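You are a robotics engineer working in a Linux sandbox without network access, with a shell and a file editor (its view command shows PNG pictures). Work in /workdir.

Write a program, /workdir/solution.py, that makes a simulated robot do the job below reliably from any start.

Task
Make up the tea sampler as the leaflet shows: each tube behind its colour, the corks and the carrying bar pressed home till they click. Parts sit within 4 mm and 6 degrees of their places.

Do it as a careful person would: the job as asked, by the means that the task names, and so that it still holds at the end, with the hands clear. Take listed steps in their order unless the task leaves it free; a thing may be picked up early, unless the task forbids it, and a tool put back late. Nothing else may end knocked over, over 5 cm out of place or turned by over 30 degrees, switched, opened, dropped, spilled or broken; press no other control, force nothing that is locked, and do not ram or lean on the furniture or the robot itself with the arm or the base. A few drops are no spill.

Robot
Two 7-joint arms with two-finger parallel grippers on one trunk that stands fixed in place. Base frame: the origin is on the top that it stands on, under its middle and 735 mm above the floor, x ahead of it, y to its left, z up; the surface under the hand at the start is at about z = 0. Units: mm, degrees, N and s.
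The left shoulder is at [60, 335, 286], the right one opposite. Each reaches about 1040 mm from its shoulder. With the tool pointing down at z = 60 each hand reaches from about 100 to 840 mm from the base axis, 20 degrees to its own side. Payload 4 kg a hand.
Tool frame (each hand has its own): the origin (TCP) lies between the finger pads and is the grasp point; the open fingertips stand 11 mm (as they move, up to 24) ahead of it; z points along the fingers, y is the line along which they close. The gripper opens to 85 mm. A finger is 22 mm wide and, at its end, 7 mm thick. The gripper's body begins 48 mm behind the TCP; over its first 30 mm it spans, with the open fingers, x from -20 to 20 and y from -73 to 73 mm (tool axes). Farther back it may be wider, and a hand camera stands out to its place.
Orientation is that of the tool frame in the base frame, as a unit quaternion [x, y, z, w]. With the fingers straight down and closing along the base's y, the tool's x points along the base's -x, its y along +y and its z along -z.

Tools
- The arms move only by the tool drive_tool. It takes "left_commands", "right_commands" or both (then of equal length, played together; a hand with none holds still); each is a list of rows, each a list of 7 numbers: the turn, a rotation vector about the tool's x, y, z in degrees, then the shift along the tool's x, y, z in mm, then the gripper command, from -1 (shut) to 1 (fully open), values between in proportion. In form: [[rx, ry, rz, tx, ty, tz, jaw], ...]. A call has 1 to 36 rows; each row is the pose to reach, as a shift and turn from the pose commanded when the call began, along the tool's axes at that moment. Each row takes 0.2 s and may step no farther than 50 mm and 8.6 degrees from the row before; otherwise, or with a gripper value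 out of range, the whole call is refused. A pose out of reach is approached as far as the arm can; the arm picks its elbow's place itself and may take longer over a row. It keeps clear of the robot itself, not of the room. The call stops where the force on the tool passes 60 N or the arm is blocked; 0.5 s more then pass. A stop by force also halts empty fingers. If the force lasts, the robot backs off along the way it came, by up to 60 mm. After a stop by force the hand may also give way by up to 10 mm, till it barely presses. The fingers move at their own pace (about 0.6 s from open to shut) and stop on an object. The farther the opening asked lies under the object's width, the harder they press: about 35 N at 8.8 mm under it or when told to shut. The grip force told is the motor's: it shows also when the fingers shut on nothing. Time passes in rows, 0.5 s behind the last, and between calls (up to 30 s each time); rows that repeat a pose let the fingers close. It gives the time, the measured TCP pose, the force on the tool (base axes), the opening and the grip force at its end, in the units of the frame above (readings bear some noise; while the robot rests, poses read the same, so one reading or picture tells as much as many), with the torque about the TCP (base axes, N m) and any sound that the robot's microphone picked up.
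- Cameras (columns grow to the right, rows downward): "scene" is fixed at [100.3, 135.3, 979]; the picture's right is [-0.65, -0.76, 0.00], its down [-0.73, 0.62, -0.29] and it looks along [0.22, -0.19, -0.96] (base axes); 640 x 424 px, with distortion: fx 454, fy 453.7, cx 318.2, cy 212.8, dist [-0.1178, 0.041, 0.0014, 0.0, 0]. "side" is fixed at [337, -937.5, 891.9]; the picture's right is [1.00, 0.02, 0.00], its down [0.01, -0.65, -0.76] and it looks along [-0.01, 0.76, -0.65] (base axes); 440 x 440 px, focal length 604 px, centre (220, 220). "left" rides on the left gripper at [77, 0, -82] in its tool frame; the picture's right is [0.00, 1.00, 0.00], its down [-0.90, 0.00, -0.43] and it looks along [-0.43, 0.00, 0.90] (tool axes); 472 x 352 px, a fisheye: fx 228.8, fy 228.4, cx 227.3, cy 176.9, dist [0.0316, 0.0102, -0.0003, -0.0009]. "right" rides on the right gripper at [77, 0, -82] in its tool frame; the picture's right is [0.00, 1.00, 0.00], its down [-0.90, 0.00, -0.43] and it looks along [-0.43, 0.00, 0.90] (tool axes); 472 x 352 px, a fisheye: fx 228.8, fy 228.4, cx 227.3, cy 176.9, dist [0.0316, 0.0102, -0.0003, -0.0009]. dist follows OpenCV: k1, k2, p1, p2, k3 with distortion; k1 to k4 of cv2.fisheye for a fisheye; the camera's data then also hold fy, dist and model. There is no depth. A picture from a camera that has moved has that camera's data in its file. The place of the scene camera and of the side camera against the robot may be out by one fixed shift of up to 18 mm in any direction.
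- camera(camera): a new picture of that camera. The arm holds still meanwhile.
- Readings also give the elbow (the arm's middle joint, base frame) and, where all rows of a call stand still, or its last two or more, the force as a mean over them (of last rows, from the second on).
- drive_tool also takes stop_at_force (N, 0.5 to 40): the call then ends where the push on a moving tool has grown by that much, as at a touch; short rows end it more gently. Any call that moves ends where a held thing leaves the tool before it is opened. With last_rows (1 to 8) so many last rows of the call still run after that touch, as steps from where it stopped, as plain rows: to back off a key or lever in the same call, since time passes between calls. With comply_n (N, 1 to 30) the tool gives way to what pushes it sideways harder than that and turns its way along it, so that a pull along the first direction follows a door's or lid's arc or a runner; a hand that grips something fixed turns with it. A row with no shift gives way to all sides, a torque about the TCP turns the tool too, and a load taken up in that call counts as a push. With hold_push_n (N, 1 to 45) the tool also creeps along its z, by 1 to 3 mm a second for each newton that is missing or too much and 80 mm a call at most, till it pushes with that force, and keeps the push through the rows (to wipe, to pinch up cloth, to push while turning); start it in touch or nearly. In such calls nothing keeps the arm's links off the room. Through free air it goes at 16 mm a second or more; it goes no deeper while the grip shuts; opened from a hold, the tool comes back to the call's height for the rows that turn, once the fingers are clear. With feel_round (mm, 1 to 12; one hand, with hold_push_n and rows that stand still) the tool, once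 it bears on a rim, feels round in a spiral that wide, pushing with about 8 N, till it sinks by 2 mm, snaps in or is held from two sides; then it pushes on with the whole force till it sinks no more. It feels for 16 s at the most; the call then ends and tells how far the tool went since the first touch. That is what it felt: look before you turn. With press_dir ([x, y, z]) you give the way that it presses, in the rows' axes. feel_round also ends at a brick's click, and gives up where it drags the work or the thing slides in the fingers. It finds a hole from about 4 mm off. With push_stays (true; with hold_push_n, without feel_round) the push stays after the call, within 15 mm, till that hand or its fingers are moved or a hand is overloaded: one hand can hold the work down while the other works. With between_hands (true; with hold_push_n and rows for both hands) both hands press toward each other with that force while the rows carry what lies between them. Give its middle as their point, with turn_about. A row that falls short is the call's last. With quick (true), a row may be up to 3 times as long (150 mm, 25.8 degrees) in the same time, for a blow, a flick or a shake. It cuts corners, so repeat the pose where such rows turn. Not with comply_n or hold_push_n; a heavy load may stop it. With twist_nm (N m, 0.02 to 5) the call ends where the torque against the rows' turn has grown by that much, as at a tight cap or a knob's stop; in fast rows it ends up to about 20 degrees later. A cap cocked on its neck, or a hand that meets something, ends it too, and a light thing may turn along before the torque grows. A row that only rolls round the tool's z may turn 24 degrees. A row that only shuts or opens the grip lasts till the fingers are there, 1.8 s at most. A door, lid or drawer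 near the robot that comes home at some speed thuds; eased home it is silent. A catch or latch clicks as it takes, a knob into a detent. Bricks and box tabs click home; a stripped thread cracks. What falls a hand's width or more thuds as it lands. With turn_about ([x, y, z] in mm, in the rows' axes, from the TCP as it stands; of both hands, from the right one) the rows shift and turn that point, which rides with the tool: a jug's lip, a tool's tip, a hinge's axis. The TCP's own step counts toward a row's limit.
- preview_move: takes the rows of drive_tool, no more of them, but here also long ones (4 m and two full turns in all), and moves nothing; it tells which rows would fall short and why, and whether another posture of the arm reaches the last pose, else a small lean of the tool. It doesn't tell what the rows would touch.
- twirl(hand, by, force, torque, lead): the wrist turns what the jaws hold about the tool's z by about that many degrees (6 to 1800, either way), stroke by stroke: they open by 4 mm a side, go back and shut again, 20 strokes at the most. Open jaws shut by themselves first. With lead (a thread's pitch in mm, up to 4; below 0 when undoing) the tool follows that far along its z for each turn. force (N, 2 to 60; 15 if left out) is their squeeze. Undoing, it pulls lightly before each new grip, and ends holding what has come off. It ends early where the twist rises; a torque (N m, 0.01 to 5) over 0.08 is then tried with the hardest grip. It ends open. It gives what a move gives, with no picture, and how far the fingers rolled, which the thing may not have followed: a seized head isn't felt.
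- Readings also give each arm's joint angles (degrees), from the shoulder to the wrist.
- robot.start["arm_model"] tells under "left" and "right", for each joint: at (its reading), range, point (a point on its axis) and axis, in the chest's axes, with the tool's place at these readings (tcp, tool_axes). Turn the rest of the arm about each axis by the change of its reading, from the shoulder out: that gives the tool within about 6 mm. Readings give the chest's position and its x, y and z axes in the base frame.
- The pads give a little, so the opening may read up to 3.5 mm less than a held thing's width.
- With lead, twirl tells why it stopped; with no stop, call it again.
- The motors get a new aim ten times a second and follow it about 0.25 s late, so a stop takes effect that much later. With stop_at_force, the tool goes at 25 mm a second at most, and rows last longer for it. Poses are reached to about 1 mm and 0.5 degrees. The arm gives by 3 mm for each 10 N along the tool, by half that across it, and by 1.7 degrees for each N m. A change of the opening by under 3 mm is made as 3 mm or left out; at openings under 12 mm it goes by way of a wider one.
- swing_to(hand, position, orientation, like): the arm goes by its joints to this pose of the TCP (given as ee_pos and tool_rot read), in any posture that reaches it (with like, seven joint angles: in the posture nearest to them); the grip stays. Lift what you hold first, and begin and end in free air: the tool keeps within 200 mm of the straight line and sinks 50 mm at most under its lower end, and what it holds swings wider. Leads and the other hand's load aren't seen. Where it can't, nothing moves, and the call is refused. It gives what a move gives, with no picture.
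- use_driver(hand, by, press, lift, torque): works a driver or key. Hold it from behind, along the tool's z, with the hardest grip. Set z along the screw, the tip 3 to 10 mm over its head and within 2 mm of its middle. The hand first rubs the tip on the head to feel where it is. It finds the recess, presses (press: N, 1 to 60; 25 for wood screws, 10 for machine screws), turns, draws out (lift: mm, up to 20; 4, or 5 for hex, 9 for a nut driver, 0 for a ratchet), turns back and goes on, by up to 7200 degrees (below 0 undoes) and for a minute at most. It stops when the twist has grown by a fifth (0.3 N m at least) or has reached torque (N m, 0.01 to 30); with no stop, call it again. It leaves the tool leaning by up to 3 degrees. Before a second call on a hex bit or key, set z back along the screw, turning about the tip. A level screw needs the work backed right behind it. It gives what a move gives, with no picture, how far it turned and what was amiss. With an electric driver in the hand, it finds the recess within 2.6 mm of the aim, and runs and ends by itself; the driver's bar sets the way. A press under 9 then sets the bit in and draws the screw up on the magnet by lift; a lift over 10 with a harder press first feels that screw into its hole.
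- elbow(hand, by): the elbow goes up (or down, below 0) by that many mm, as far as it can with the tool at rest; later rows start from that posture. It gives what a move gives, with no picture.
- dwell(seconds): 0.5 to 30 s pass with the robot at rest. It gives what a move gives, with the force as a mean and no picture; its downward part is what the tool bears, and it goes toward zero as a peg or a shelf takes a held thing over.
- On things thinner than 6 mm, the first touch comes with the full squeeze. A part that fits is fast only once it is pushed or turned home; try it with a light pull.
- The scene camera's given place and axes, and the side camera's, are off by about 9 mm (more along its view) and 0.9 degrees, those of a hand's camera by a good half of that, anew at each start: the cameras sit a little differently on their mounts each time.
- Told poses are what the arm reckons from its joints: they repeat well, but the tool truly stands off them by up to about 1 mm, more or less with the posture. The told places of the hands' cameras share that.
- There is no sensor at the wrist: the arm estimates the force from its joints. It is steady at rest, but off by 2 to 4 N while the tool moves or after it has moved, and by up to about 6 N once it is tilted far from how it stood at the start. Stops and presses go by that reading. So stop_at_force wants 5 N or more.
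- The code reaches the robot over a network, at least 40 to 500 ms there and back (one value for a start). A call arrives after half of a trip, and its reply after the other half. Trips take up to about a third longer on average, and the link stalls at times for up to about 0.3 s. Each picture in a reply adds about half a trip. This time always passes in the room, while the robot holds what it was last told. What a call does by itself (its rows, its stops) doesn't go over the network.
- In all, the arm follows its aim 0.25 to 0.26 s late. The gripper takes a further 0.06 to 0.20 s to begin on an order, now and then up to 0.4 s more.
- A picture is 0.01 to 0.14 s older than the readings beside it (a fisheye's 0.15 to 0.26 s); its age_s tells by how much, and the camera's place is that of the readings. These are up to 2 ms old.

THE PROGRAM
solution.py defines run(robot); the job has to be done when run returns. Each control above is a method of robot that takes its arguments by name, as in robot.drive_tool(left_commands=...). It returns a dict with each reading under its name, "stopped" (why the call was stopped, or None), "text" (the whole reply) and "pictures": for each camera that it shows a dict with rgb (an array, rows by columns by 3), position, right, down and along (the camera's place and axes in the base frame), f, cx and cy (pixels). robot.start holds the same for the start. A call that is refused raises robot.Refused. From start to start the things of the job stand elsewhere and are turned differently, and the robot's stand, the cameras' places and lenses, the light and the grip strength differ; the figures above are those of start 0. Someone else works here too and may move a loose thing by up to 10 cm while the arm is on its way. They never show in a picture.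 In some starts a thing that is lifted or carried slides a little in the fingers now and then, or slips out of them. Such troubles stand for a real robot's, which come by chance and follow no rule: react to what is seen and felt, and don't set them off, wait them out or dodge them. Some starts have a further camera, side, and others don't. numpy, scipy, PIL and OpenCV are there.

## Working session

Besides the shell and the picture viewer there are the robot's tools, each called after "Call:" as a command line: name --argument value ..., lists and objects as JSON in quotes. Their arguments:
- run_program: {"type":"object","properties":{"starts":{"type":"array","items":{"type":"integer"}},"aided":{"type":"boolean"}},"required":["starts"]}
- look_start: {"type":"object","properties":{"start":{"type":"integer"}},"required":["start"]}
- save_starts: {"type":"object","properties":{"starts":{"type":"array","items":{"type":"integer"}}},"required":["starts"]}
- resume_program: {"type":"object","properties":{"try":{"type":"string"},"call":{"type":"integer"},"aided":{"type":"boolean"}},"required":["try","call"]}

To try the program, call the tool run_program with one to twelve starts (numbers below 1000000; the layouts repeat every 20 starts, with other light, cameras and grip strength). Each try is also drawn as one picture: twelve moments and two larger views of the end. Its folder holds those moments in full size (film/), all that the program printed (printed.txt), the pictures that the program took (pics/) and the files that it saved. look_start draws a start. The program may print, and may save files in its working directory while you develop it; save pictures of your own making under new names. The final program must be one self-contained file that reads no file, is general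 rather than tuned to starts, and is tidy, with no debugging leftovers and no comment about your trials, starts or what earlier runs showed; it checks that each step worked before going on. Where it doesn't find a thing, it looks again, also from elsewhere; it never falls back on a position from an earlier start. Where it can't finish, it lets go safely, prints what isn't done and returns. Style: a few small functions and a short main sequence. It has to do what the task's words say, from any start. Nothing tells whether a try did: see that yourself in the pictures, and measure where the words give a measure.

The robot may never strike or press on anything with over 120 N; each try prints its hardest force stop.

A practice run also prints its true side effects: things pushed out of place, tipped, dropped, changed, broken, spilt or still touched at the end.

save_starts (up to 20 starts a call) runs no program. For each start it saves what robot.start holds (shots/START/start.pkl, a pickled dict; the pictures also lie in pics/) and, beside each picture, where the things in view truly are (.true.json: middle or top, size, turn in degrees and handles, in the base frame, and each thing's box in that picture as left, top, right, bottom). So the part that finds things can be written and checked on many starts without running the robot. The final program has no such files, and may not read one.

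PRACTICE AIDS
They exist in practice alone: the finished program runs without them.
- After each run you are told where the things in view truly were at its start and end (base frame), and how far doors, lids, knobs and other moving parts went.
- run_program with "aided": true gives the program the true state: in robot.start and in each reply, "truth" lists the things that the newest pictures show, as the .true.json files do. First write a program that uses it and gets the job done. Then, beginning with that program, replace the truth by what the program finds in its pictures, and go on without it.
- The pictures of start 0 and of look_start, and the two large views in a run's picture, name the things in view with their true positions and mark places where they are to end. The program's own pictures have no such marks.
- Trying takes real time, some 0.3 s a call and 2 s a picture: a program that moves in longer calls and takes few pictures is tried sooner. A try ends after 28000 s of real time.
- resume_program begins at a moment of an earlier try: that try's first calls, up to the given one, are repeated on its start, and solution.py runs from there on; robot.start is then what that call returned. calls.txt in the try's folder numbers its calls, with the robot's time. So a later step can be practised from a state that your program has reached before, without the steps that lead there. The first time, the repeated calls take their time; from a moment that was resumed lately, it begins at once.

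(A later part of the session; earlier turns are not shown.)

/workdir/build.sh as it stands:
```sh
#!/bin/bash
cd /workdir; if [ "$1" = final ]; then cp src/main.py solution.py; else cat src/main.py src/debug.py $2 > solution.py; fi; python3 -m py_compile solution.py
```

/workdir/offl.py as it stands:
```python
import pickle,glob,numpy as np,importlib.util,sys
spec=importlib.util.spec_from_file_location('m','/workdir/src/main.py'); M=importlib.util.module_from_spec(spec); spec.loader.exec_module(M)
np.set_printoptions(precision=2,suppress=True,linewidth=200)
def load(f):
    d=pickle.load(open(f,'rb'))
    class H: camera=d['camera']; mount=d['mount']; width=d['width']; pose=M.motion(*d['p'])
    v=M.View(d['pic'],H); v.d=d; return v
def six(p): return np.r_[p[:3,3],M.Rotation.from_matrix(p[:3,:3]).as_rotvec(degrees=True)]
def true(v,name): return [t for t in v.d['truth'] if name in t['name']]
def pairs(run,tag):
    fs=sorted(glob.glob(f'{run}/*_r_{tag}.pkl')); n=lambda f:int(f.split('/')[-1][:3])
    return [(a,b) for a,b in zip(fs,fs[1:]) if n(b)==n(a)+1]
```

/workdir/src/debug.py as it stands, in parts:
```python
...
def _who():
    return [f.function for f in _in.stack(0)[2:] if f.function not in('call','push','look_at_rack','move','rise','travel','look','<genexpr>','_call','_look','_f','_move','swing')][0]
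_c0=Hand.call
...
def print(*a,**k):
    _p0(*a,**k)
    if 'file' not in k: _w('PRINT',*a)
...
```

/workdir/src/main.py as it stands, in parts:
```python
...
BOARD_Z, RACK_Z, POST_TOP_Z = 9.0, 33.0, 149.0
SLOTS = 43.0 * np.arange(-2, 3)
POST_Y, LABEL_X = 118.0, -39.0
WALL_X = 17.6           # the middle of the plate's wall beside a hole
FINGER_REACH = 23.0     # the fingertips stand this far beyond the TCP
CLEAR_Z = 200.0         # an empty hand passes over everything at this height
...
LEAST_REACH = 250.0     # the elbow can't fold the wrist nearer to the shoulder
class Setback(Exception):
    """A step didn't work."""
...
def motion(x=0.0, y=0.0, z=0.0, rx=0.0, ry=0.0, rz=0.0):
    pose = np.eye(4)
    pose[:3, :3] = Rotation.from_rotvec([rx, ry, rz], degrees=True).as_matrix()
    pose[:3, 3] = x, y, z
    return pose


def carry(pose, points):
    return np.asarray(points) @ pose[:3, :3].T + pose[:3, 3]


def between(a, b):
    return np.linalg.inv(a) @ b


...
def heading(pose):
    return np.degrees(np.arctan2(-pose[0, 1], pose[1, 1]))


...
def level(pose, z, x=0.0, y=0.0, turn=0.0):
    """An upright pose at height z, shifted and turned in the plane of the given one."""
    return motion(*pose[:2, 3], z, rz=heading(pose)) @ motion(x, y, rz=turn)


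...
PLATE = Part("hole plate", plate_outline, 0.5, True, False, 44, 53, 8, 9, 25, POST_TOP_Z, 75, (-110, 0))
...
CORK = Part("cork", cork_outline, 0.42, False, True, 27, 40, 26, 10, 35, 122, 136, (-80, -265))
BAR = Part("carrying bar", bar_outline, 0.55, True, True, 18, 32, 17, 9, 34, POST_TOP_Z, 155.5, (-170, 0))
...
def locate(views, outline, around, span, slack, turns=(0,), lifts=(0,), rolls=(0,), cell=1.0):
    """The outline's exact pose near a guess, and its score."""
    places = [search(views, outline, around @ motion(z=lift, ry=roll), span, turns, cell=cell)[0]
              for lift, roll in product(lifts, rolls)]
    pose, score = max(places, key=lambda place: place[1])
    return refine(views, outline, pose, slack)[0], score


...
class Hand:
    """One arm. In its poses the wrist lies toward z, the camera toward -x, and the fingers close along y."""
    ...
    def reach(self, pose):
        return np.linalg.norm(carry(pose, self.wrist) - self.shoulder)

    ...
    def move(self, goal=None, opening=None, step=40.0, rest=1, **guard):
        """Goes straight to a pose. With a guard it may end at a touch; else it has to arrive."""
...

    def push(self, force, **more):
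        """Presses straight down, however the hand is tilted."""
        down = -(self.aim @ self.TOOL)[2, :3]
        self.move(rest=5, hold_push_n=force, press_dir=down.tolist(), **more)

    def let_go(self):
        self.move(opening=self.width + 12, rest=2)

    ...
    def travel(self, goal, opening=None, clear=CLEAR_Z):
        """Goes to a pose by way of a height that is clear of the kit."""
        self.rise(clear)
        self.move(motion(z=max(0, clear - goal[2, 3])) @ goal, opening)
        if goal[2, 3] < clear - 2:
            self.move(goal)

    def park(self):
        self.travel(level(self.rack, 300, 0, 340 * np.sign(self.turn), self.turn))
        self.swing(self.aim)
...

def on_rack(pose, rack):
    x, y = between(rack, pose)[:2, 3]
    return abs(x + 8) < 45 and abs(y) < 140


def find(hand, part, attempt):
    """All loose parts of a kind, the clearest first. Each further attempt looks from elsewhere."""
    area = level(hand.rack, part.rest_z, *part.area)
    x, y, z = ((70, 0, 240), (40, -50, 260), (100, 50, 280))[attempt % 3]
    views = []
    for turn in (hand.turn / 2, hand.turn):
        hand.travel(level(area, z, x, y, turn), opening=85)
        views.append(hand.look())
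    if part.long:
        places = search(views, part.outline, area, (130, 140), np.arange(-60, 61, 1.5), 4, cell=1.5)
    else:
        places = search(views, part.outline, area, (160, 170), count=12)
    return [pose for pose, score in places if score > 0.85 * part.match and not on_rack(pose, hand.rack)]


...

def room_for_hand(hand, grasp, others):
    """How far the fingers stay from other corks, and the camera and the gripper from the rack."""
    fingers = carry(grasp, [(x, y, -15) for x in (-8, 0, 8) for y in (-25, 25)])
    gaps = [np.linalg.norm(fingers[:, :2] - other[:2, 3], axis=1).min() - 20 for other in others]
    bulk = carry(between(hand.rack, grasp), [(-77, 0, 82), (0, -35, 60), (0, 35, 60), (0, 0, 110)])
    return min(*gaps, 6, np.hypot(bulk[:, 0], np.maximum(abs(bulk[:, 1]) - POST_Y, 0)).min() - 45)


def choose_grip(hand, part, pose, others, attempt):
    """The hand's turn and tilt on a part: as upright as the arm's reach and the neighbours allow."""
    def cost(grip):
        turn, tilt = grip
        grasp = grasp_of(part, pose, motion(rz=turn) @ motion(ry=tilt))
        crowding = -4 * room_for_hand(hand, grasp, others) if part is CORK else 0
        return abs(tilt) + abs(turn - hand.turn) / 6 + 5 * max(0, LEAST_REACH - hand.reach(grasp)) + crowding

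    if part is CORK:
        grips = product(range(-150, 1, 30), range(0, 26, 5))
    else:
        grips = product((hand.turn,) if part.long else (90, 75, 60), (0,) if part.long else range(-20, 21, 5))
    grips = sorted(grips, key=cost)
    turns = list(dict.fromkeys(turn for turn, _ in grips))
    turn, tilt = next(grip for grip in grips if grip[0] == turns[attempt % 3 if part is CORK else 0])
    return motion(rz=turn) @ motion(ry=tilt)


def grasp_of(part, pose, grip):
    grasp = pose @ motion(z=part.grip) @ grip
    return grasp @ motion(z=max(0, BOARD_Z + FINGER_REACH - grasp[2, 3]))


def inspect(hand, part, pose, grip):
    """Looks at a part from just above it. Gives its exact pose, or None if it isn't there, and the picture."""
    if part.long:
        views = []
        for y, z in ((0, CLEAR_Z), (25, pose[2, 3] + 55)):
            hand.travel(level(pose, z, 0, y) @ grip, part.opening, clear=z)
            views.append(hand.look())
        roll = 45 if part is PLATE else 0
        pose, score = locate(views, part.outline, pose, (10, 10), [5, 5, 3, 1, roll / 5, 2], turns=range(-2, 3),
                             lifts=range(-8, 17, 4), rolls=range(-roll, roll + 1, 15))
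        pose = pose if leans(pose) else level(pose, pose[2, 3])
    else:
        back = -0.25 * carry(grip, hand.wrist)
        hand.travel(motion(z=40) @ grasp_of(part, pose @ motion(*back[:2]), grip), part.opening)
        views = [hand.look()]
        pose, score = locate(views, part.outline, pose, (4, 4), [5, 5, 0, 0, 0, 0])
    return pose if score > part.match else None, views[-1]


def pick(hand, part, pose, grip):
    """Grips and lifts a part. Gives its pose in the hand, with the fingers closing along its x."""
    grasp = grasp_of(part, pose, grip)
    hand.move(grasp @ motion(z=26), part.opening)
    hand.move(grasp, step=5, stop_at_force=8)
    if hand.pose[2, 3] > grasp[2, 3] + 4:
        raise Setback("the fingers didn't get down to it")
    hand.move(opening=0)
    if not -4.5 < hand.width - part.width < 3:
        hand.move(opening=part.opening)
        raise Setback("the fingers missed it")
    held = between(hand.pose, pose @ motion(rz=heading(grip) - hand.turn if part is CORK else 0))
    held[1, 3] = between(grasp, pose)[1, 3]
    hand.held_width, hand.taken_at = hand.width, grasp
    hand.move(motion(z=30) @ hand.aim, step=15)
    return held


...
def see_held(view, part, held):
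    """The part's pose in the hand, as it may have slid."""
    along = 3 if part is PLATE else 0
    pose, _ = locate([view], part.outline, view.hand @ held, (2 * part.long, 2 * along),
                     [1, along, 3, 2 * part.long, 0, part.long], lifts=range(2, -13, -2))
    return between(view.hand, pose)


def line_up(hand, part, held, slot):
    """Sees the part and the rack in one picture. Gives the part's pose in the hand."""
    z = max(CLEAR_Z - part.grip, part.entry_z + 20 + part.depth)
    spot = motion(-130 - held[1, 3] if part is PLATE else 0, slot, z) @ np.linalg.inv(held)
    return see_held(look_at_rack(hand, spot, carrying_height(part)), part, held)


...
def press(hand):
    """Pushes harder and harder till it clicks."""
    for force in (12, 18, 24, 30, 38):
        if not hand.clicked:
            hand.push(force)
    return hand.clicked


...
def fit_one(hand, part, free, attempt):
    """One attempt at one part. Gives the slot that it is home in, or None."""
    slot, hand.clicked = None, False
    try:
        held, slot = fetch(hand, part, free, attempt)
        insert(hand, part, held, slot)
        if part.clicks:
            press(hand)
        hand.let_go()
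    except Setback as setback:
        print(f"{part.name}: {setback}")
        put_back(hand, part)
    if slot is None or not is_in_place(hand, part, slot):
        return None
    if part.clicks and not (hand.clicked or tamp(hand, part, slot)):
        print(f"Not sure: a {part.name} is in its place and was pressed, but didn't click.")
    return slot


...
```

```bash
cd /workdir && python3 - <<'EOF'
s=open('src/main.py').read()
def rep(a,b):
    global s
    assert s.count(a)==1,a
    s=s.replace(a,b)
rep('''        if goal[2, 3] < clear - 2:
            self.move(goal)
''','''        if goal[2, 3] < clear - 2:
            self.move(goal, stop_at_force=12)
            if self.adrift:
                raise Setback("something is in the hand's way")
''')
rep('''def on_rack(pose, rack):
    x, y = between(rack, pose)[:2, 3]
    return abs(x + 8) < 45 and abs(y) < 140
''','''def gap_to(rack, block, points):
    """How near points come to a block of the rack, seen from above."""
    beyond = abs(carry(np.linalg.inv(rack), points)[..., :2] - [block[0], 0]) - block[1:]
    return np.linalg.norm(np.maximum(beyond, 0), axis=-1).min()
''')
rep('''if score > 0.85 * part.match and not on_rack(pose, hand.rack)]''','''if score > 0.85 * part.match and gap_to(hand.rack, BASE, pose[:3, 3]) > 5]''')
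rep('''POST_Y, LABEL_X = 118.0, -39.0
''','''POST_Y, LABEL_X = 118.0, -39.0
BASE, ROW = (-7.3, 42.5, 135.0), (0.0, 0.0, POST_Y)     # blocks: middle x, half width, half length
''')
a=s.index('def room_for_hand'); b=s.index('def choose_grip')
s=s[:a]+'''def grasp_of(part, pose, grip):
    grasp = pose @ motion(z=part.grip) @ grip
    return grasp @ motion(z=max(0, BOARD_Z + FINGER_REACH - grasp[2, 3]))


def viewpoint(hand, part, pose, grip):
    """Where the hand looks at a tube or a cork before it grips it."""
    back = -0.25 * carry(grip, hand.wrist)
    return motion(z=40) @ grasp_of(part, pose @ motion(*back[:2]), grip)


def room_at_cork(hand, pose, grip, others):
    """How far the fingers, the gripper and the camera stay from other corks and from the rack."""
    grasp = grasp_of(CORK, pose, grip)
    fingers = carry(grasp, [(x, y, -15) for x in (-8, 0, 8) for y in (-25, 25)])
    bulk = [carry(at, [(-77, 0, 82), (0, -35, 60), (0, 35, 60), (0, -20, 10), (0, 20, 10), (0, 0, 110)])
            for at in (grasp, viewpoint(hand, CORK, pose, grip))]
    gaps = [np.linalg.norm(fingers[:, :2] - other[:2, 3], axis=1).min() - 20 for other in others]
    return min(*gaps, 6, gap_to(hand.rack, BASE, fingers) - 6, gap_to(hand.rack, ROW, bulk) - 40)


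'''+s[b:]
rep('''        grasp = grasp_of(part, pose, motion(rz=turn) @ motion(ry=tilt))
        crowding = -4 * room_for_hand(hand, grasp, others) if part is CORK else 0
        return abs(tilt) + abs(turn - hand.turn) / 6 + 5 * max(0, LEAST_REACH - hand.reach(grasp)) + crowding
''','''        grip = motion(rz=turn) @ motion(ry=tilt)
        cramp = max(0, LEAST_REACH - hand.reach(grasp_of(part, pose, grip)))
        room = room_at_cork(hand, pose, grip, others) if part is CORK else 0
        return abs(tilt) + abs(turn - hand.turn) / 6 + 5 * cramp - 4 * room
''')
rep('''    def cost(grip):
        turn, tilt = grip
''','''    def cost(turn, tilt):
''')
rep('''    grips = sorted(grips, key=cost)
''','''    grips = sorted(grips, key=lambda grip: cost(*grip))
''')
rep('''def grasp_of(part, pose, grip):
    grasp = pose @ motion(z=part.grip) @ grip
    return grasp @ motion(z=max(0, BOARD_Z + FINGER_REACH - grasp[2, 3]))


def inspect(''','''def inspect(''')
rep('''            hand.travel(level(pose, z, 0, y) @ grip, part.opening, clear=z)
''','''            hand.travel(level(pose, z, 0, y) @ grip, part.opening)
''')
rep('''        back = -0.25 * carry(grip, hand.wrist)
        hand.travel(motion(z=40) @ grasp_of(part, pose @ motion(*back[:2]), grip), part.opening)
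''','''        hand.travel(viewpoint(hand, part, pose, grip), part.opening)
''')
rep('''    """The part's pose in the hand, as it may have slid."""
    along = 3 if part is PLATE else 0
    pose, _ = locate([view], part.outline, view.hand @ held, (2 * part.long, 2 * along),
                     [1, along, 3, 2 * part.long, 0, part.long], lifts=range(2, -13, -2))
    return between(view.hand, pose)
''','''    """The part's pose in the hand, as it may have slid. Of the bar too little shows to tell."""
    if part is BAR:
        return held
    span, slack = ((2, 6), [1, 3, 3, 2, 0, 1]) if part is PLATE else ((0, 0), [1, 0, 3, 0, 0, 0])
    pose, _ = locate([view], part.outline, view.hand @ held, span, slack, lifts=range(2, -11, -2))
    return between(view.hand, pose)
''')
rep('''-130 - held[1, 3] if part is PLATE else 0''','''-130 - held[1, 3] if part.long else 0''')
rep('''        if part.clicks:
            press(hand)
        hand.let_go()
''','''        if part.clicks and not press(hand):
            raise Setback("it doesn't click")
        hand.let_go()
''')
open('src/main.py','w').write(s)
EOF
./build.sh dev; cat > gripmap.py <<'EOF'
from offl import *
import importlib.util
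sp=importlib.util.spec_from_file_location('o','/workdir/src/main_v2.py'); O=importlib.util.module_from_spec(sp); sp.loader.exec_module(O)
st=pickle.load(open('runs/026_start129/start.pkl','rb'))
class R: start=st
for X,Y in ((371,46),(421,-4)):
    print('rack',X,Y)
    for y in (-150,-165,-180,-200,-230):
        row=[]
        for x in (-120,-80,-50,-30,0,30):
            o=[]
            for m in (O,M):
                h=m.Hand(R,'right',-90); h.rack=m.motion(X,Y,33); p=m.motion(X+x,Y+y,35)
                g=m.choose_grip(h,m.CORK,p,[],0); o.append(f"{m.heading(g):.0f}/{abs(np.degrees(np.arcsin(g[2,0]))):.0f}")
            row.append(f"{o[0]:>8}>{o[1]:<8}({M.room_at_cork(h,p,g,[]):3.0f})")
        print(y,' '.join(row))
EOF
python3 gripmap.py
```

```text
rack 371 46
-150    -90/0>-90/0   (  6)    -90/0>-90/0   (  3)     -0/0>-90/0   ( -5)   -150/0>-150/0  ( -6)    -60/5>-120/0  (-12)    -30/0>-30/0   ( -6)
-165    -90/0>-90/0   (  6)    -90/0>-90/0   (  6)    -90/0>-90/0   (  6)   -60/25>-150/0  ( -2)    -60/0>-120/0  ( -2)  -120/25>-30/0   ( -2)
-180    -90/0>-90/0   (  6)    -90/0>-90/0   (  6)    -90/0>-90/0   (  6)   -60/10>-60/0   (  5)  -150/15>-120/0  ( -2)  -120/10>-120/0  (  5)
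-200    -90/0>-90/0   (  6)    -90/0>-90/0   (  6)    -90/0>-90/0   (  6)    -60/0>-60/0   (  6)   -150/0>-150/0  (  6)   -120/0>-120/0  (  6)
-230    -90/0>-90/0   (  6)    -90/0>-90/0   (  6)    -90/0>-90/0   (  6)    -90/5>-90/0   (  6)   -120/0>-120/0  (  6)   -120/0>-90/0   (  6)
rack 421 -4
-150    -90/0>-90/0   (  6)    -90/0>-90/0   (  3)     -0/0>-90/0   ( -5)   -150/0>-150/0  ( -6)    -60/5>-120/0  (-12)    -30/0>-30/0   ( -6)
-165    -90/0>-90/0   (  6)    -90/0>-90/0   (  6)    -90/0>-90/0   (  6)   -60/25>-150/0  ( -2)    -60/0>-120/0  ( -2)  -120/25>-30/0   ( -2)
-180    -90/0>-90/0   (  6)    -90/0>-90/0   (  6)    -90/0>-90/0   (  6)   -60/10>-60/0   (  5)  -150/15>-120/0  ( -2)  -120/10>-120/0  (  5)
-200    -90/0>-90/0   (  6)    -90/0>-90/0   (  6)    -90/0>-90/0   (  6)    -60/0>-60/0   (  6)   -150/0>-150/0  (  6)   -120/0>-120/0  (  6)
-230    -90/0>-90/0   (  6)    -90/0>-90/0   (  6)    -90/0>-90/0   (  6)    -90/5>-90/0   (  6)   -120/0>-120/0  (  6)   -120/0>-90/0   (  6)
```

```bash
cd /workdir && python3 - <<'EOF'
s=open('src/main.py').read()
def rep(a,b):
    global s
    assert s.count(a)==1,a
    s=s.replace(a,b)
rep('''            self.move(goal, stop_at_force=12)
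            if self.adrift:
                raise Setback("something is in the hand's way")
''','''            self.creep(goal)
''')
rep('''    def push(self, force, **more):''','''    def creep(self, goal, opening=None):
        """Goes slowly to a pose among other things, none of which it should touch."""
        self.move(goal, opening, step=15, stop_at_force=12)
        if self.adrift:
            raise Setback("something is in the hand's way")

    def push(self, force, **more):''')
rep('''    hand.move(grasp @ motion(z=26), part.opening)
''','''    hand.creep(grasp @ motion(z=26), part.opening)
''')
open('src/main.py','w').write(s)
s=open('src/debug.py').read()
s=s.replace("'move','rise',","'move','creep','rise',")
open('src/debug.py','w').write(s)
EOF
./build.sh dev
```

```text
(no output)
```

Call:
run_program --starts '[110,129,102,103,104,107,112,113,114,115,118,119]' --aided true

```text
start 110: the program ran to its end; ended at 612 s after 344 calls; force stops 0; side effects: none; picture: runs/027_start110/film.png
truly, at the start (base frame, mm): hole plate middle [311.0, -104.0, 21.0], turned -90.0 degrees; green tea tube middle [291.0, 96.0, 57.0], turned -90.0 degrees; yellow tea tube middle [291.0, 216.0, 57.0], turned -90.0 degrees; red tea tube middle [391.0, 126.0, 57.0], turned -90.0 degrees; blue tea tube middle [291.0, 156.0, 57.0], turned -90.0 degrees; white tea tube middle [391.0, 186.0, 57.0], turned -90.0 degrees; cork middle [301.0, -304.0, 22.0], turned -90.0 degrees; cork middle [301.0, -364.0, 22.0], turned -90.0 degrees; cork middle [301.0, -424.0, 22.0], turned -90.0 degrees; cork middle [381.0, -334.0, 22.0], turned -90.0 degrees; cork middle [381.0, -394.0, 22.0], turned -90.0 degrees; carrying bar middle [241.0, -104.0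, 26.0], turned -90.0 degrees; sampler rack middle [413.0, -104.0, 79.0], turned -90.0 degrees; sampler work board middle [351.0, -104.0, 16.0], turned -90.0 degrees; sampler leaflet middle [626.0, -223.0, 133.0], turned -91.0 degrees
truly, at the end (base frame, mm): hole plate middle [421.0, -104.0, 71.0], turned -90.0 degrees; green tea tube middle [422.0, -18.0, 75.0], turned -90.0 degrees; yellow tea tube middle [422.0, -61.0, 75.0], turned -90.0 degrees; red tea tube middle [422.0, -104.0, 75.0], turned -90.0 degrees; blue tea tube middle [421.0, -148.0, 75.0], turned -90.0 degrees; white tea tube middle [421.0, -191.0, 75.0], turned -103.0 degrees; cork middle [421.0, -148.0, 123.0], turned -90.0 degrees; cork middle [422.0, -61.0, 123.0], turned -90.0 degrees; cork middle [422.0, -18.0, 123.0], turned -90.0 degrees; cork middle [421.0, -191.0, 123.0], turned -90.0 degrees; cork middle [422.0, -104.0, 123.0], turned -90.0 degrees; carrying bar middle [421.0, -104.0, 147.0], turned -90.0 degrees; sampler leaflet middle [626.0, -223.0, 133.0], turned -91.0 degrees; sampler work board middle [351.0, -104.0, 16.0], turned -90.0 degrees; sampler rack middle [414.0, -104.0, 79.0], turned -90.0 degrees
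All parts are in their places.

start 129: the program ran to its end; ended at 692 s after 387 calls; force stops 0; side effects: none; picture: runs/027_start129/film.png
truly, at the start (base frame, mm): hole plate middle [261.0, 46.0, 21.0], turned -90.0 degrees; green tea tube middle [241.0, 246.0, 57.0], turned -90.0 degrees; yellow tea tube middle [241.0, 366.0, 57.0], turned -90.0 degrees; red tea tube middle [341.0, 276.0, 57.0], turned -90.0 degrees; blue tea tube middle [241.0, 306.0, 57.0], turned -90.0 degrees; white tea tube middle [341.0, 336.0, 57.0], turned -90.0 degrees; cork middle [251.0, -154.0, 22.0], turned -90.0 degrees; cork middle [259.0, -214.0, 22.0], turned -33.0 degrees; cork middle [251.0, -274.0, 22.0], turned -90.0 degrees; cork middle [331.0, -184.0, 22.0], turned -90.0 degrees; cork middle [341.0, -235.0, 22.0], turned -87.0 degrees; carrying bar middle [191.0, 46.0, 26.0], turned -90.0 degrees; sampler rack middle [364.0, 46.0, 79.0], turned -90.0 degrees; sampler work board middle [301.0, 46.0, 16.0], turned -90.0 degrees; sampler leaflet middle [566.0, -74.0, 133.0], turned -90.0 degrees
truly, at the end (base frame, mm): hole plate middle [371.0, 47.0, 71.0], turned -90.0 degrees; green tea tube middle [371.0, 132.0, 75.0], turned -90.0 degrees; yellow tea tube middle [372.0, 89.0, 75.0], turned -90.0 degrees; red tea tube middle [370.0, 46.0, 75.0], turned -90.0 degrees; blue tea tube middle [372.0, 3.0, 75.0], turned -83.0 degrees; white tea tube middle [371.0, -40.0, 75.0], turned -90.0 degrees; cork middle [372.0, 3.0, 123.0], turned -90.0 degrees; cork middle [372.0, 89.0, 123.0], turned -93.0 degrees; cork middle [371.0, 132.0, 123.0], turned -150.0 degrees; cork middle [371.0, -40.0, 123.0], turned -90.0 degrees; cork middle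 [370.0, 46.0, 123.0], turned -87.0 degrees; carrying bar middle [371.0, 46.0, 147.0], turned -90.0 degrees; sampler leaflet middle [566.0, -74.0, 133.0], turned -90.0 degrees; sampler work board middle [301.0, 46.0, 16.0], turned -90.0 degrees; sampler rack middle [364.0, 46.0, 79.0], turned -90.0 degrees
cork: the rack's labels don't show
All parts are in their places.

start 102: the program ran to its end; ended at 622 s after 368 calls; force stops 0; side effects: none; picture: runs/027_start102/film.png
truly, at the start (base frame, mm): hole plate middle [289.0, -1.0, 21.0], turned 91.0 degrees; green tea tube middle [291.0, 196.0, 57.0], turned -90.0 degrees; yellow tea tube middle [291.0, 316.0, 57.0], turned -90.0 degrees; red tea tube middle [391.0, 226.0, 57.0], turned -90.0 degrees; blue tea tube middle [291.0, 256.0, 57.0], turned -90.0 degrees; white tea tube middle [391.0, 286.0, 57.0], turned -90.0 degrees; cork middle [301.0, -204.0, 22.0], turned -90.0 degrees; cork middle [301.0, -264.0, 22.0], turned -90.0 degrees; cork middle [295.0, -309.0, 22.0], turned 176.0 degrees; cork middle [381.0, -234.0, 22.0], turned -90.0 degrees; cork middle [381.0, -294.0, 22.0], turned -90.0 degrees; carrying bar middle [241.0, -4.0, 26.0], turned -90.0 degrees; sampler rack middle [413.0, -4.0, 79.0], turned -90.0 degrees; sampler work board middle [351.0, -4.0, 16.0], turned -90.0 degrees; sampler leaflet middle [617.0, -142.0, 133.0], turned -90.0 degrees
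truly, at the end (base frame, mm): hole plate middle [421.0, -3.0, 71.0], turned 90.0 degrees; green tea tube middle [422.0, 82.0, 75.0], turned -90.0 degrees; yellow tea tube middle [421.0, 40.0, 75.0], turned -90.0 degrees; red tea tube middle [421.0, -4.0, 75.0], turned -90.0 degrees; blue tea tube middle [422.0, -46.0, 75.0], turned -90.0 degrees; white tea tube middle [422.0, -90.0, 75.0], turned -90.0 degrees; cork middle [421.0, -4.0, 123.0], turned -90.0 degrees; cork middle [422.0, -46.0, 123.0], turned -90.0 degrees; cork middle [421.0, 40.0, 123.0], turned -154.0 degrees; cork middle [422.0, -90.0, 123.0], turned -90.0 degrees; cork middle [422.0, 82.0, 123.0], turned -92.0 degrees; carrying bar middle [421.0, -3.0, 147.0], turned -90.0 degrees; sampler leaflet middle [617.0, -142.0, 133.0], turned -90.0 degrees; sampler work board middle [351.0, -4.0, 16.0], turned -90.0 degrees; sampler rack middle [414.0, -3.0, 79.0], turned -90.0 degrees
cork: the fingers missed it
All parts are in their places.

start 103: the program ran to its end; ended at 572 s after 348 calls; force stops 0; side effects: none; picture: runs/027_start103/film.png
truly, at the start (base frame, mm): hole plate middle [308.0, 21.0, 21.0], turned -98.0 degrees; green tea tube middle [291.0, 196.0, 57.0], turned -90.0 degrees; yellow tea tube middle [291.0, 316.0, 57.0], turned -90.0 degrees; red tea tube middle [391.0, 226.0, 57.0], turned -90.0 degrees; blue tea tube middle [291.0, 256.0, 57.0], turned -90.0 degrees; white tea tube middle [391.0, 286.0, 57.0], turned -90.0 degrees; cork middle [319.0, -193.0, 22.0], turned -76.0 degrees; cork middle [315.0, -255.0, 22.0], turned 52.0 degrees; cork middle [301.0, -324.0, 22.0], turned -90.0 degrees; cork middle [381.0, -234.0, 22.0],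 turned -90.0 degrees; cork middle [381.0, -294.0, 22.0], turned -90.0 degrees; carrying bar middle [241.0, -4.0, 26.0], turned -90.0 degrees; sampler leaflet middle [620.0, -163.0, 133.0], turned -89.0 degrees; sampler rack middle [413.0, -4.0, 79.0], turned -90.0 degrees; sampler work board middle [351.0, -4.0, 16.0], turned -90.0 degrees
truly, at the end (base frame, mm): hole plate middle [422.0, -3.0, 71.0], turned -90.0 degrees; green tea tube middle [422.0, 82.0, 75.0], turned -90.0 degrees; yellow tea tube middle [422.0, 39.0, 75.0], turned -90.0 degrees; red tea tube middle [422.0, -4.0, 75.0], turned -90.0 degrees; blue tea tube middle [422.0, -47.0, 75.0], turned -90.0 degrees; white tea tube middle [422.0, -90.0, 75.0], turned -90.0 degrees; cork middle [422.0, -47.0, 123.0], turned -77.0 degrees; cork middle [422.0, -4.0, 123.0], turned 52.0 degrees; cork middle [422.0, 82.0, 123.0], turned -90.0 degrees; cork middle [422.0, -90.0, 123.0], turned -90.0 degrees; cork middle [422.0, 39.0, 123.0], turned -90.0 degrees; carrying bar middle [421.0, -4.0, 147.0], turned -90.0 degrees; sampler leaflet middle [620.0, -163.0, 133.0], turned -89.0 degrees; sampler work board middle [351.0, -4.0, 16.0], turned -90.0 degrees; sampler rack middle [414.0, -4.0, 79.0], turned -90.0 degrees
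All parts are in their places.

start 104: the program ran to its end; ended at 600 s after 368 calls; force stops 0; side effects: none; picture: runs/027_start104/film.png
truly, at the start (base frame, mm): hole plate middle [311.0, -4.0, 21.0], turned -90.0 degrees; green tea tube middle [291.0, 196.0, 57.0], turned -90.0 degrees; yellow tea tube middle [291.0, 316.0, 57.0], turned -90.0 degrees; red tea tube middle [391.0, 226.0, 57.0], turned -90.0 degrees; blue tea tube middle [291.0, 256.0, 57.0], turned -90.0 degrees; white tea tube middle [391.0, 286.0, 57.0], turned -90.0 degrees; cork middle [305.0, -213.0, 22.0], turned 85.0 degrees; cork middle [301.0, -264.0, 22.0], turned -90.0 degrees; cork middle [301.0, -324.0, 22.0], turned -90.0 degrees; cork middle [376.0, -223.0, 22.0], turned 115.0 degrees; cork middle [381.0, -294.0, 22.0], turned -90.0 degrees; carrying bar middle [241.0, -4.0, 26.0], turned -90.0 degrees; sampler rack middle [413.0, -4.0, 79.0], turned -90.0 degrees; sampler leaflet middle [615.0, -144.0, 133.0], turned -90.0 degrees; sampler work board middle [351.0, -4.0, 16.0], turned -90.0 degrees
truly, at the end (base frame, mm): hole plate middle [420.0, -5.0, 71.0], turned -90.0 degrees; green tea tube middle [421.0, 81.0, 75.0], turned -82.0 degrees; yellow tea tube middle [421.0, 39.0, 75.0], turned -90.0 degrees; red tea tube middle [421.0, -4.0, 75.0], turned -90.0 degrees; blue tea tube middle [421.0, -47.0, 75.0], turned -101.0 degrees; white tea tube middle [420.0, -90.0, 75.0], turned -80.0 degrees; cork middle [420.0, -90.0, 123.0], turned 83.0 degrees; cork middle [421.0, -4.0, 123.0], turned -90.0 degrees; cork middle [421.0, 81.0, 123.0], turned -100.0 degrees; cork middle [421.0, -47.0, 123.0], turned 115.0 degrees; cork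 middle [421.0, 39.0, 123.0], turned -89.0 degrees; carrying bar middle [420.0, -5.0, 147.0], turned -91.0 degrees; sampler leaflet middle [615.0, -144.0, 133.0], turned -90.0 degrees; sampler work board middle [350.0, -1.0, 16.0], turned -90.0 degrees; sampler rack middle [412.0, -5.0, 79.0], turned -90.0 degrees
All parts are in their places.

start 107: the program ran to its end; ended at 564 s after 345 calls; force stops 0; side effects: none; picture: runs/027_start107/film.png
truly, at the start (base frame, mm): hole plate middle [311.0, -4.0, 21.0], turned -90.0 degrees; green tea tube middle [291.0, 196.0, 57.0], turned -90.0 degrees; yellow tea tube middle [291.0, 316.0, 57.0], turned -90.0 degrees; red tea tube middle [391.0, 226.0, 57.0], turned -90.0 degrees; blue tea tube middle [291.0, 256.0, 57.0], turned -90.0 degrees; white tea tube middle [391.0, 286.0, 57.0], turned -90.0 degrees; cork middle [303.0, -187.0, 22.0], turned -71.0 degrees; cork middle [320.0, -257.0, 22.0], turned -145.0 degrees; cork middle [301.0, -324.0, 22.0], turned -90.0 degrees; cork middle [381.0, -234.0, 22.0], turned -90.0 degrees; cork middle [381.0, -294.0, 22.0], turned -90.0 degrees; carrying bar middle [241.0, -4.0, 26.0], turned -90.0 degrees; sampler rack middle [413.0, -4.0, 79.0], turned -90.0 degrees; sampler leaflet middle [616.0, -124.0, 133.0], turned -90.0 degrees; sampler work board middle [351.0, -4.0, 16.0], turned -90.0 degrees
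truly, at the end (base frame, mm): hole plate middle [421.0, -3.0, 71.0], turned -90.0 degrees; green tea tube middle [422.0, 82.0, 75.0], turned -98.0 degrees; yellow tea tube middle [421.0, 39.0, 75.0], turned -90.0 degrees; red tea tube middle [421.0, -3.0, 75.0], turned -90.0 degrees; blue tea tube middle [421.0, -47.0, 75.0], turned -90.0 degrees; white tea tube middle [421.0, -90.0, 75.0], turned -90.0 degrees; cork middle [421.0, -47.0, 123.0], turned -71.0 degrees; cork middle [421.0, -3.0, 123.0], turned -145.0 degrees; cork middle [422.0, 82.0, 123.0], turned -90.0 degrees; cork middle [421.0, -90.0, 123.0], turned -90.0 degrees; cork middle [421.0, 39.0, 123.0], turned -90.0 degrees; carrying bar middle [421.0, -4.0, 147.0], turned -90.0 degrees; sampler leaflet middle [616.0, -124.0, 133.0], turned -90.0 degrees; sampler work board middle [351.0, -4.0, 16.0], turned -90.0 degrees; sampler rack middle [414.0, -4.0, 79.0], turned -90.0 degrees
All parts are in their places.

start 112: the program ran to its end; ended at 564 s after 353 calls; force stops 0; side effects: none; picture: runs/027_start112/film.png
truly, at the start (base frame, mm): hole plate middle [311.0, -4.0, 21.0], turned -90.0 degrees; green tea tube middle [291.0, 196.0, 57.0], turned -90.0 degrees; yellow tea tube middle [291.0, 316.0, 57.0], turned -90.0 degrees; red tea tube middle [391.0, 226.0, 57.0], turned -90.0 degrees; blue tea tube middle [291.0, 256.0, 57.0], turned -90.0 degrees; white tea tube middle [391.0, 286.0, 57.0], turned -90.0 degrees; cork middle [301.0, -204.0, 22.0], turned -90.0 degrees; cork middle [301.0, -264.0, 22.0], turned -90.0 degrees; cork middle [288.0, -308.0, 22.0], turned 1.0 degrees; cork middle [381.0, -234.0, 22.0], turned -90.0 degrees; cork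 middle [381.0, -294.0, 22.0], turned -90.0 degrees; carrying bar middle [241.0, -4.0, 26.0], turned -90.0 degrees; sampler leaflet middle [623.0, -100.0, 133.0], turned -89.0 degrees; sampler rack middle [414.0, -4.0, 79.0], turned -90.0 degrees; sampler work board middle [351.0, -4.0, 16.0], turned -90.0 degrees
truly, at the end (base frame, mm): hole plate middle [422.0, -3.0, 71.0], turned -90.0 degrees; green tea tube middle [422.0, 82.0, 75.0], turned -90.0 degrees; yellow tea tube middle [421.0, 39.0, 75.0], turned -90.0 degrees; red tea tube middle [422.0, -4.0, 75.0], turned -90.0 degrees; blue tea tube middle [421.0, -47.0, 75.0], turned -90.0 degrees; white tea tube middle [421.0, -90.0, 75.0], turned -90.0 degrees; cork middle [422.0, -4.0, 123.0], turned -90.0 degrees; cork middle [421.0, -90.0, 123.0], turned -90.0 degrees; cork middle [421.0, 82.0, 123.0], turned -60.0 degrees; cork middle [421.0, -47.0, 123.0], turned -90.0 degrees; cork middle [421.0, 39.0, 123.0], turned -90.0 degrees; carrying bar middle [421.0, -4.0, 147.0], turned -90.0 degrees; sampler leaflet middle [623.0, -100.0, 133.0], turned -89.0 degrees; sampler work board middle [351.0, -4.0, 16.0], turned -90.0 degrees; sampler rack middle [414.0, -4.0, 79.0], turned -90.0 degrees
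cork: none is in sight
All parts are in their places.

start 113: the program ran to its end; ended at 684 s after 355 calls; force stops 0; side effects: none; picture: runs/027_start113/film.png
truly, at the start (base frame, mm): hole plate middle [311.0, -4.0, 21.0], turned -90.0 degrees; green tea tube middle [291.0, 196.0, 57.0], turned -90.0 degrees; yellow tea tube middle [291.0, 316.0, 57.0], turned -90.0 degrees; red tea tube middle [391.0, 226.0, 57.0], turned -90.0 degrees; blue tea tube middle [291.0, 256.0, 57.0], turned -90.0 degrees; white tea tube middle [391.0, 286.0, 57.0], turned -90.0 degrees; cork middle [301.0, -204.0, 22.0], turned -90.0 degrees; cork middle [301.0, -264.0, 22.0], turned -90.0 degrees; cork middle [282.0, -326.0, 22.0], turned 99.0 degrees; cork middle [381.0, -234.0, 22.0], turned -90.0 degrees; cork middle [365.0, -289.0, 22.0], turned -10.0 degrees; carrying bar middle [241.0, -4.0, 26.0], turned -90.0 degrees; sampler leaflet middle [627.0, -129.0, 133.0], turned -90.0 degrees; sampler rack middle [413.0, -4.0, 79.0], turned -90.0 degrees; sampler work board middle [351.0, -4.0, 16.0], turned -90.0 degrees
truly, at the end (base frame, mm): hole plate middle [422.0, -3.0, 71.0], turned -90.0 degrees; green tea tube middle [422.0, 82.0, 75.0], turned -90.0 degrees; yellow tea tube middle [422.0, 40.0, 75.0], turned -90.0 degrees; red tea tube middle [422.0, -4.0, 75.0], turned -90.0 degrees; blue tea tube middle [421.0, -47.0, 75.0], turned -90.0 degrees; white tea tube middle [421.0, -90.0, 75.0], turned -90.0 degrees; cork middle [421.0, -90.0, 123.0], turned -89.0 degrees; cork middle [422.0, -4.0, 123.0], turned -90.0 degrees; cork middle [422.0, 82.0, 123.0], turned 69.0 degrees; cork middle [421.0, -47.0, 123.0], turned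 -90.0 degrees; cork middle [422.0, 40.0, 123.0], turned -9.0 degrees; carrying bar middle [421.0, -4.0, 147.0], turned -90.0 degrees; sampler leaflet middle [627.0, -129.0, 133.0], turned -90.0 degrees; sampler work board middle [351.0, -4.0, 16.0], turned -90.0 degrees; sampler rack middle [414.0, -4.0, 79.0], turned -90.0 degrees
All parts are in their places.

start 114: the program ran to its end; ended at 673 s after 347 calls; force stops 0; side effects: none; picture: runs/027_start114/film.png
truly, at the start (base frame, mm): hole plate middle [311.0, -54.0, 21.0], turned -90.0 degrees; green tea tube middle [291.0, 146.0, 57.0], turned -90.0 degrees; yellow tea tube middle [291.0, 266.0, 57.0], turned -90.0 degrees; red tea tube middle [391.0, 176.0, 57.0], turned -90.0 degrees; blue tea tube middle [291.0, 206.0, 57.0], turned -90.0 degrees; white tea tube middle [391.0, 236.0, 57.0], turned -90.0 degrees; cork middle [291.0, -247.0, 22.0], turned -4.0 degrees; cork middle [301.0, -314.0, 22.0], turned -90.0 degrees; cork middle [301.0, -374.0, 22.0], turned -90.0 degrees; cork middle [381.0, -284.0, 22.0], turned -90.0 degrees; cork middle [381.0, -344.0, 22.0], turned -90.0 degrees; carrying bar middle [241.0, -54.0, 26.0], turned -90.0 degrees; sampler leaflet middle [618.0, -156.0, 133.0], turned -91.0 degrees; sampler rack middle [413.0, -54.0, 79.0], turned -90.0 degrees; sampler work board middle [351.0, -54.0, 16.0], turned -90.0 degrees
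truly, at the end (base frame, mm): hole plate middle [421.0, -53.0, 71.0], turned -90.0 degrees; green tea tube middle [421.0, 32.0, 75.0], turned -90.0 degrees; yellow tea tube middle [421.0, -11.0, 75.0], turned -90.0 degrees; red tea tube middle [422.0, -54.0, 75.0], turned -90.0 degrees; blue tea tube middle [422.0, -97.0, 75.0], turned -90.0 degrees; white tea tube middle [422.0, -140.0, 75.0], turned -90.0 degrees; cork middle [422.0, -97.0, 123.0], turned -59.0 degrees; cork middle [421.0, -11.0, 123.0], turned -119.0 degrees; cork middle [421.0, 32.0, 123.0], turned -90.0 degrees; cork middle [422.0, -140.0, 123.0], turned -90.0 degrees; cork middle [422.0, -54.0, 123.0], turned -90.0 degrees; carrying bar middle [421.0, -54.0, 147.0], turned -90.0 degrees; sampler leaflet middle [618.0, -156.0, 133.0], turned -91.0 degrees; sampler work board middle [351.0, -54.0, 16.0], turned -90.0 degrees; sampler rack middle [414.0, -54.0, 79.0], turned -90.0 degrees
All parts are in their places.

start 115: the program ran to its end; ended at 624 s after 396 calls; force stops 0; side effects: none; picture: runs/027_start115/film.png
truly, at the start (base frame, mm): hole plate middle [311.0, -4.0, 21.0], turned -90.0 degrees; green tea tube middle [291.0, 196.0, 57.0], turned -90.0 degrees; yellow tea tube middle [291.0, 316.0, 57.0], turned -90.0 degrees; red tea tube middle [391.0, 226.0, 57.0], turned -90.0 degrees; blue tea tube middle [291.0, 256.0, 57.0], turned -90.0 degrees; white tea tube middle [391.0, 286.0, 57.0], turned -90.0 degrees; cork middle [301.0, -204.0, 22.0], turned -90.0 degrees; cork middle [301.0, -264.0, 22.0], turned -90.0 degrees; cork middle [306.0, -337.0, 22.0], turned 35.0 degrees; cork middle [381.0, -234.0, 22.0], turned -90.0 degrees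; cork middle [381.0, -294.0, 22.0], turned -90.0 degrees; carrying bar middle [241.0, -4.0, 26.0], turned -90.0 degrees; sampler work board middle [351.0, -4.0, 16.0], turned -90.0 degrees; sampler rack middle [414.0, -4.0, 79.0], turned -90.0 degrees; sampler leaflet middle [624.0, -124.0, 133.0], turned -88.0 degrees
truly, at the end (base frame, mm): hole plate middle [422.0, -3.0, 71.0], turned -90.0 degrees; green tea tube middle [422.0, 83.0, 75.0], turned -90.0 degrees; yellow tea tube middle [422.0, 39.0, 75.0], turned -90.0 degrees; red tea tube middle [422.0, -4.0, 75.0], turned -90.0 degrees; blue tea tube middle [422.0, -47.0, 75.0], turned -90.0 degrees; white tea tube middle [422.0, -90.0, 75.0], turned -90.0 degrees; cork middle [422.0, -90.0, 123.0], turned -90.0 degrees; cork middle [422.0, -4.0, 123.0], turned -90.0 degrees; cork middle [422.0, 83.0, 123.0], turned 34.0 degrees; cork middle [422.0, -47.0, 123.0], turned -90.0 degrees; cork middle [422.0, 39.0, 123.0], turned -90.0 degrees; carrying bar middle [421.0, -3.0, 147.0], turned -90.0 degrees; sampler leaflet middle [624.0, -124.0, 133.0], turned -88.0 degrees; sampler work board middle [351.0, -4.0, 16.0], turned -90.0 degrees; sampler rack middle [414.0, -3.0, 79.0], turned -90.0 degrees
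All parts are in their places.

start 118: the program ran to its end; ended at 580 s after 349 calls; force stops 0; side effects: none; picture: runs/027_start118/film.png
truly, at the start (base frame, mm): hole plate middle [311.0, -4.0, 21.0], turned -90.0 degrees; green tea tube middle [291.0, 196.0, 57.0], turned -90.0 degrees; yellow tea tube middle [291.0, 316.0, 57.0], turned -90.0 degrees; red tea tube middle [391.0, 226.0, 57.0], turned -90.0 degrees; blue tea tube middle [291.0, 256.0, 57.0], turned -90.0 degrees; white tea tube middle [391.0, 286.0, 57.0], turned -90.0 degrees; cork middle [301.0, -204.0, 22.0], turned -90.0 degrees; cork middle [301.0, -264.0, 22.0], turned -90.0 degrees; cork middle [311.0, -334.0, 22.0], turned -151.0 degrees; cork middle [381.0, -234.0, 22.0], turned -90.0 degrees; cork middle [390.0, -296.0, 22.0], turned 145.0 degrees; carrying bar middle [241.0, -4.0, 26.0], turned -90.0 degrees; sampler leaflet middle [622.0, -141.0, 133.0], turned -88.0 degrees; sampler rack middle [413.0, -4.0, 79.0], turned -90.0 degrees; sampler work board middle [351.0, -4.0, 16.0], turned -90.0 degrees
truly, at the end (base frame, mm): hole plate middle [422.0, -3.0, 71.0], turned -90.0 degrees; green tea tube middle [421.0, 83.0, 75.0], turned -90.0 degrees; yellow tea tube middle [421.0, 40.0, 75.0], turned -90.0 degrees; red tea tube middle [421.0, -3.0, 75.0], turned -90.0 degrees; blue tea tube middle [422.0, -45.0, 75.0], turned -79.0 degrees; white tea tube middle [422.0, -89.0, 75.0], turned -90.0 degrees; cork middle [422.0, -89.0, 123.0], turned -89.0 degrees; cork middle [421.0, -3.0, 123.0], turned -90.0 degrees; cork middle [421.0, 83.0, 123.0], turned -152.0 degrees; cork middle [422.0, -45.0, 123.0], turned -90.0 degrees; cork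 middle [421.0, 40.0, 123.0], turned 146.0 degrees; carrying bar middle [421.0, -3.0, 147.0], turned -90.0 degrees; sampler leaflet middle [622.0, -141.0, 133.0], turned -88.0 degrees; sampler work board middle [351.0, -4.0, 16.0], turned -90.0 degrees; sampler rack middle [414.0, -3.0, 79.0], turned -90.0 degrees
All parts are in their places.

start 119: the program ran to its end; ended at 772 s after 404 calls; force stops 0; side effects: none; picture: runs/027_start119/film.png
truly, at the start (base frame, mm): hole plate middle [311.0, -54.0, 21.0], turned -90.0 degrees; green tea tube middle [291.0, 146.0, 57.0], turned -90.0 degrees; yellow tea tube middle [291.0, 266.0, 57.0], turned -90.0 degrees; red tea tube middle [391.0, 176.0, 57.0], turned -90.0 degrees; blue tea tube middle [291.0, 206.0, 57.0], turned -90.0 degrees; white tea tube middle [391.0, 236.0, 57.0], turned -90.0 degrees; cork middle [289.0, -274.0, 22.0], turned 90.0 degrees; cork middle [301.0, -314.0, 22.0], turned -90.0 degrees; cork middle [301.0, -374.0, 22.0], turned -90.0 degrees; cork middle [381.0, -284.0, 22.0], turned -90.0 degrees; cork middle [387.0, -334.0, 22.0], turned -59.0 degrees; carrying bar middle [241.0, -54.0, 26.0], turned -90.0 degrees; sampler leaflet middle [626.0, -198.0, 133.0], turned -89.0 degrees; sampler rack middle [413.0, -54.0, 79.0], turned -90.0 degrees; sampler work board middle [351.0, -54.0, 16.0], turned -90.0 degrees
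truly, at the end (base frame, mm): hole plate middle [421.0, -54.0, 71.0], turned -90.0 degrees; green tea tube middle [420.0, 31.0, 75.0], turned -90.0 degrees; yellow tea tube middle [421.0, -12.0, 75.0], turned -81.0 degrees; red tea tube middle [421.0, -54.0, 75.0], turned -90.0 degrees; blue tea tube middle [421.0, -97.0, 75.0], turned -90.0 degrees; white tea tube middle [422.0, -140.0, 75.0], turned -90.0 degrees; cork middle [421.0, -97.0, 123.0], turned 61.0 degrees; cork middle [381.0, -241.0, 22.0], turned -55.0 degrees; cork middle [421.0, -12.0, 123.0], turned -119.0 degrees; cork middle [422.0, -140.0, 123.0], turned -90.0 degrees; cork middle [421.0, -54.0, 123.0], turned -60.0 degrees; carrying bar middle [241.0, -54.0, 26.0], turned -90.0 degrees; sampler leaflet middle [626.0, -198.0, 133.0], turned -89.0 degrees; sampler rack middle [414.0, -54.0, 79.0], turned -90.0 degrees; sampler work board middle [351.0, -54.0, 16.0], turned -90.0 degrees
cork: it slipped from the fingers
cork: the fingers missed it
cork: the fingers missed it
cork: the fingers missed it
cork: the fingers missed it
cork: the fingers missed it
cork: the fingers missed it
cork: the fingers missed it
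cork: the fingers missed it
Stopped (no success with the cork). Not done: cork, carrying bar.
```

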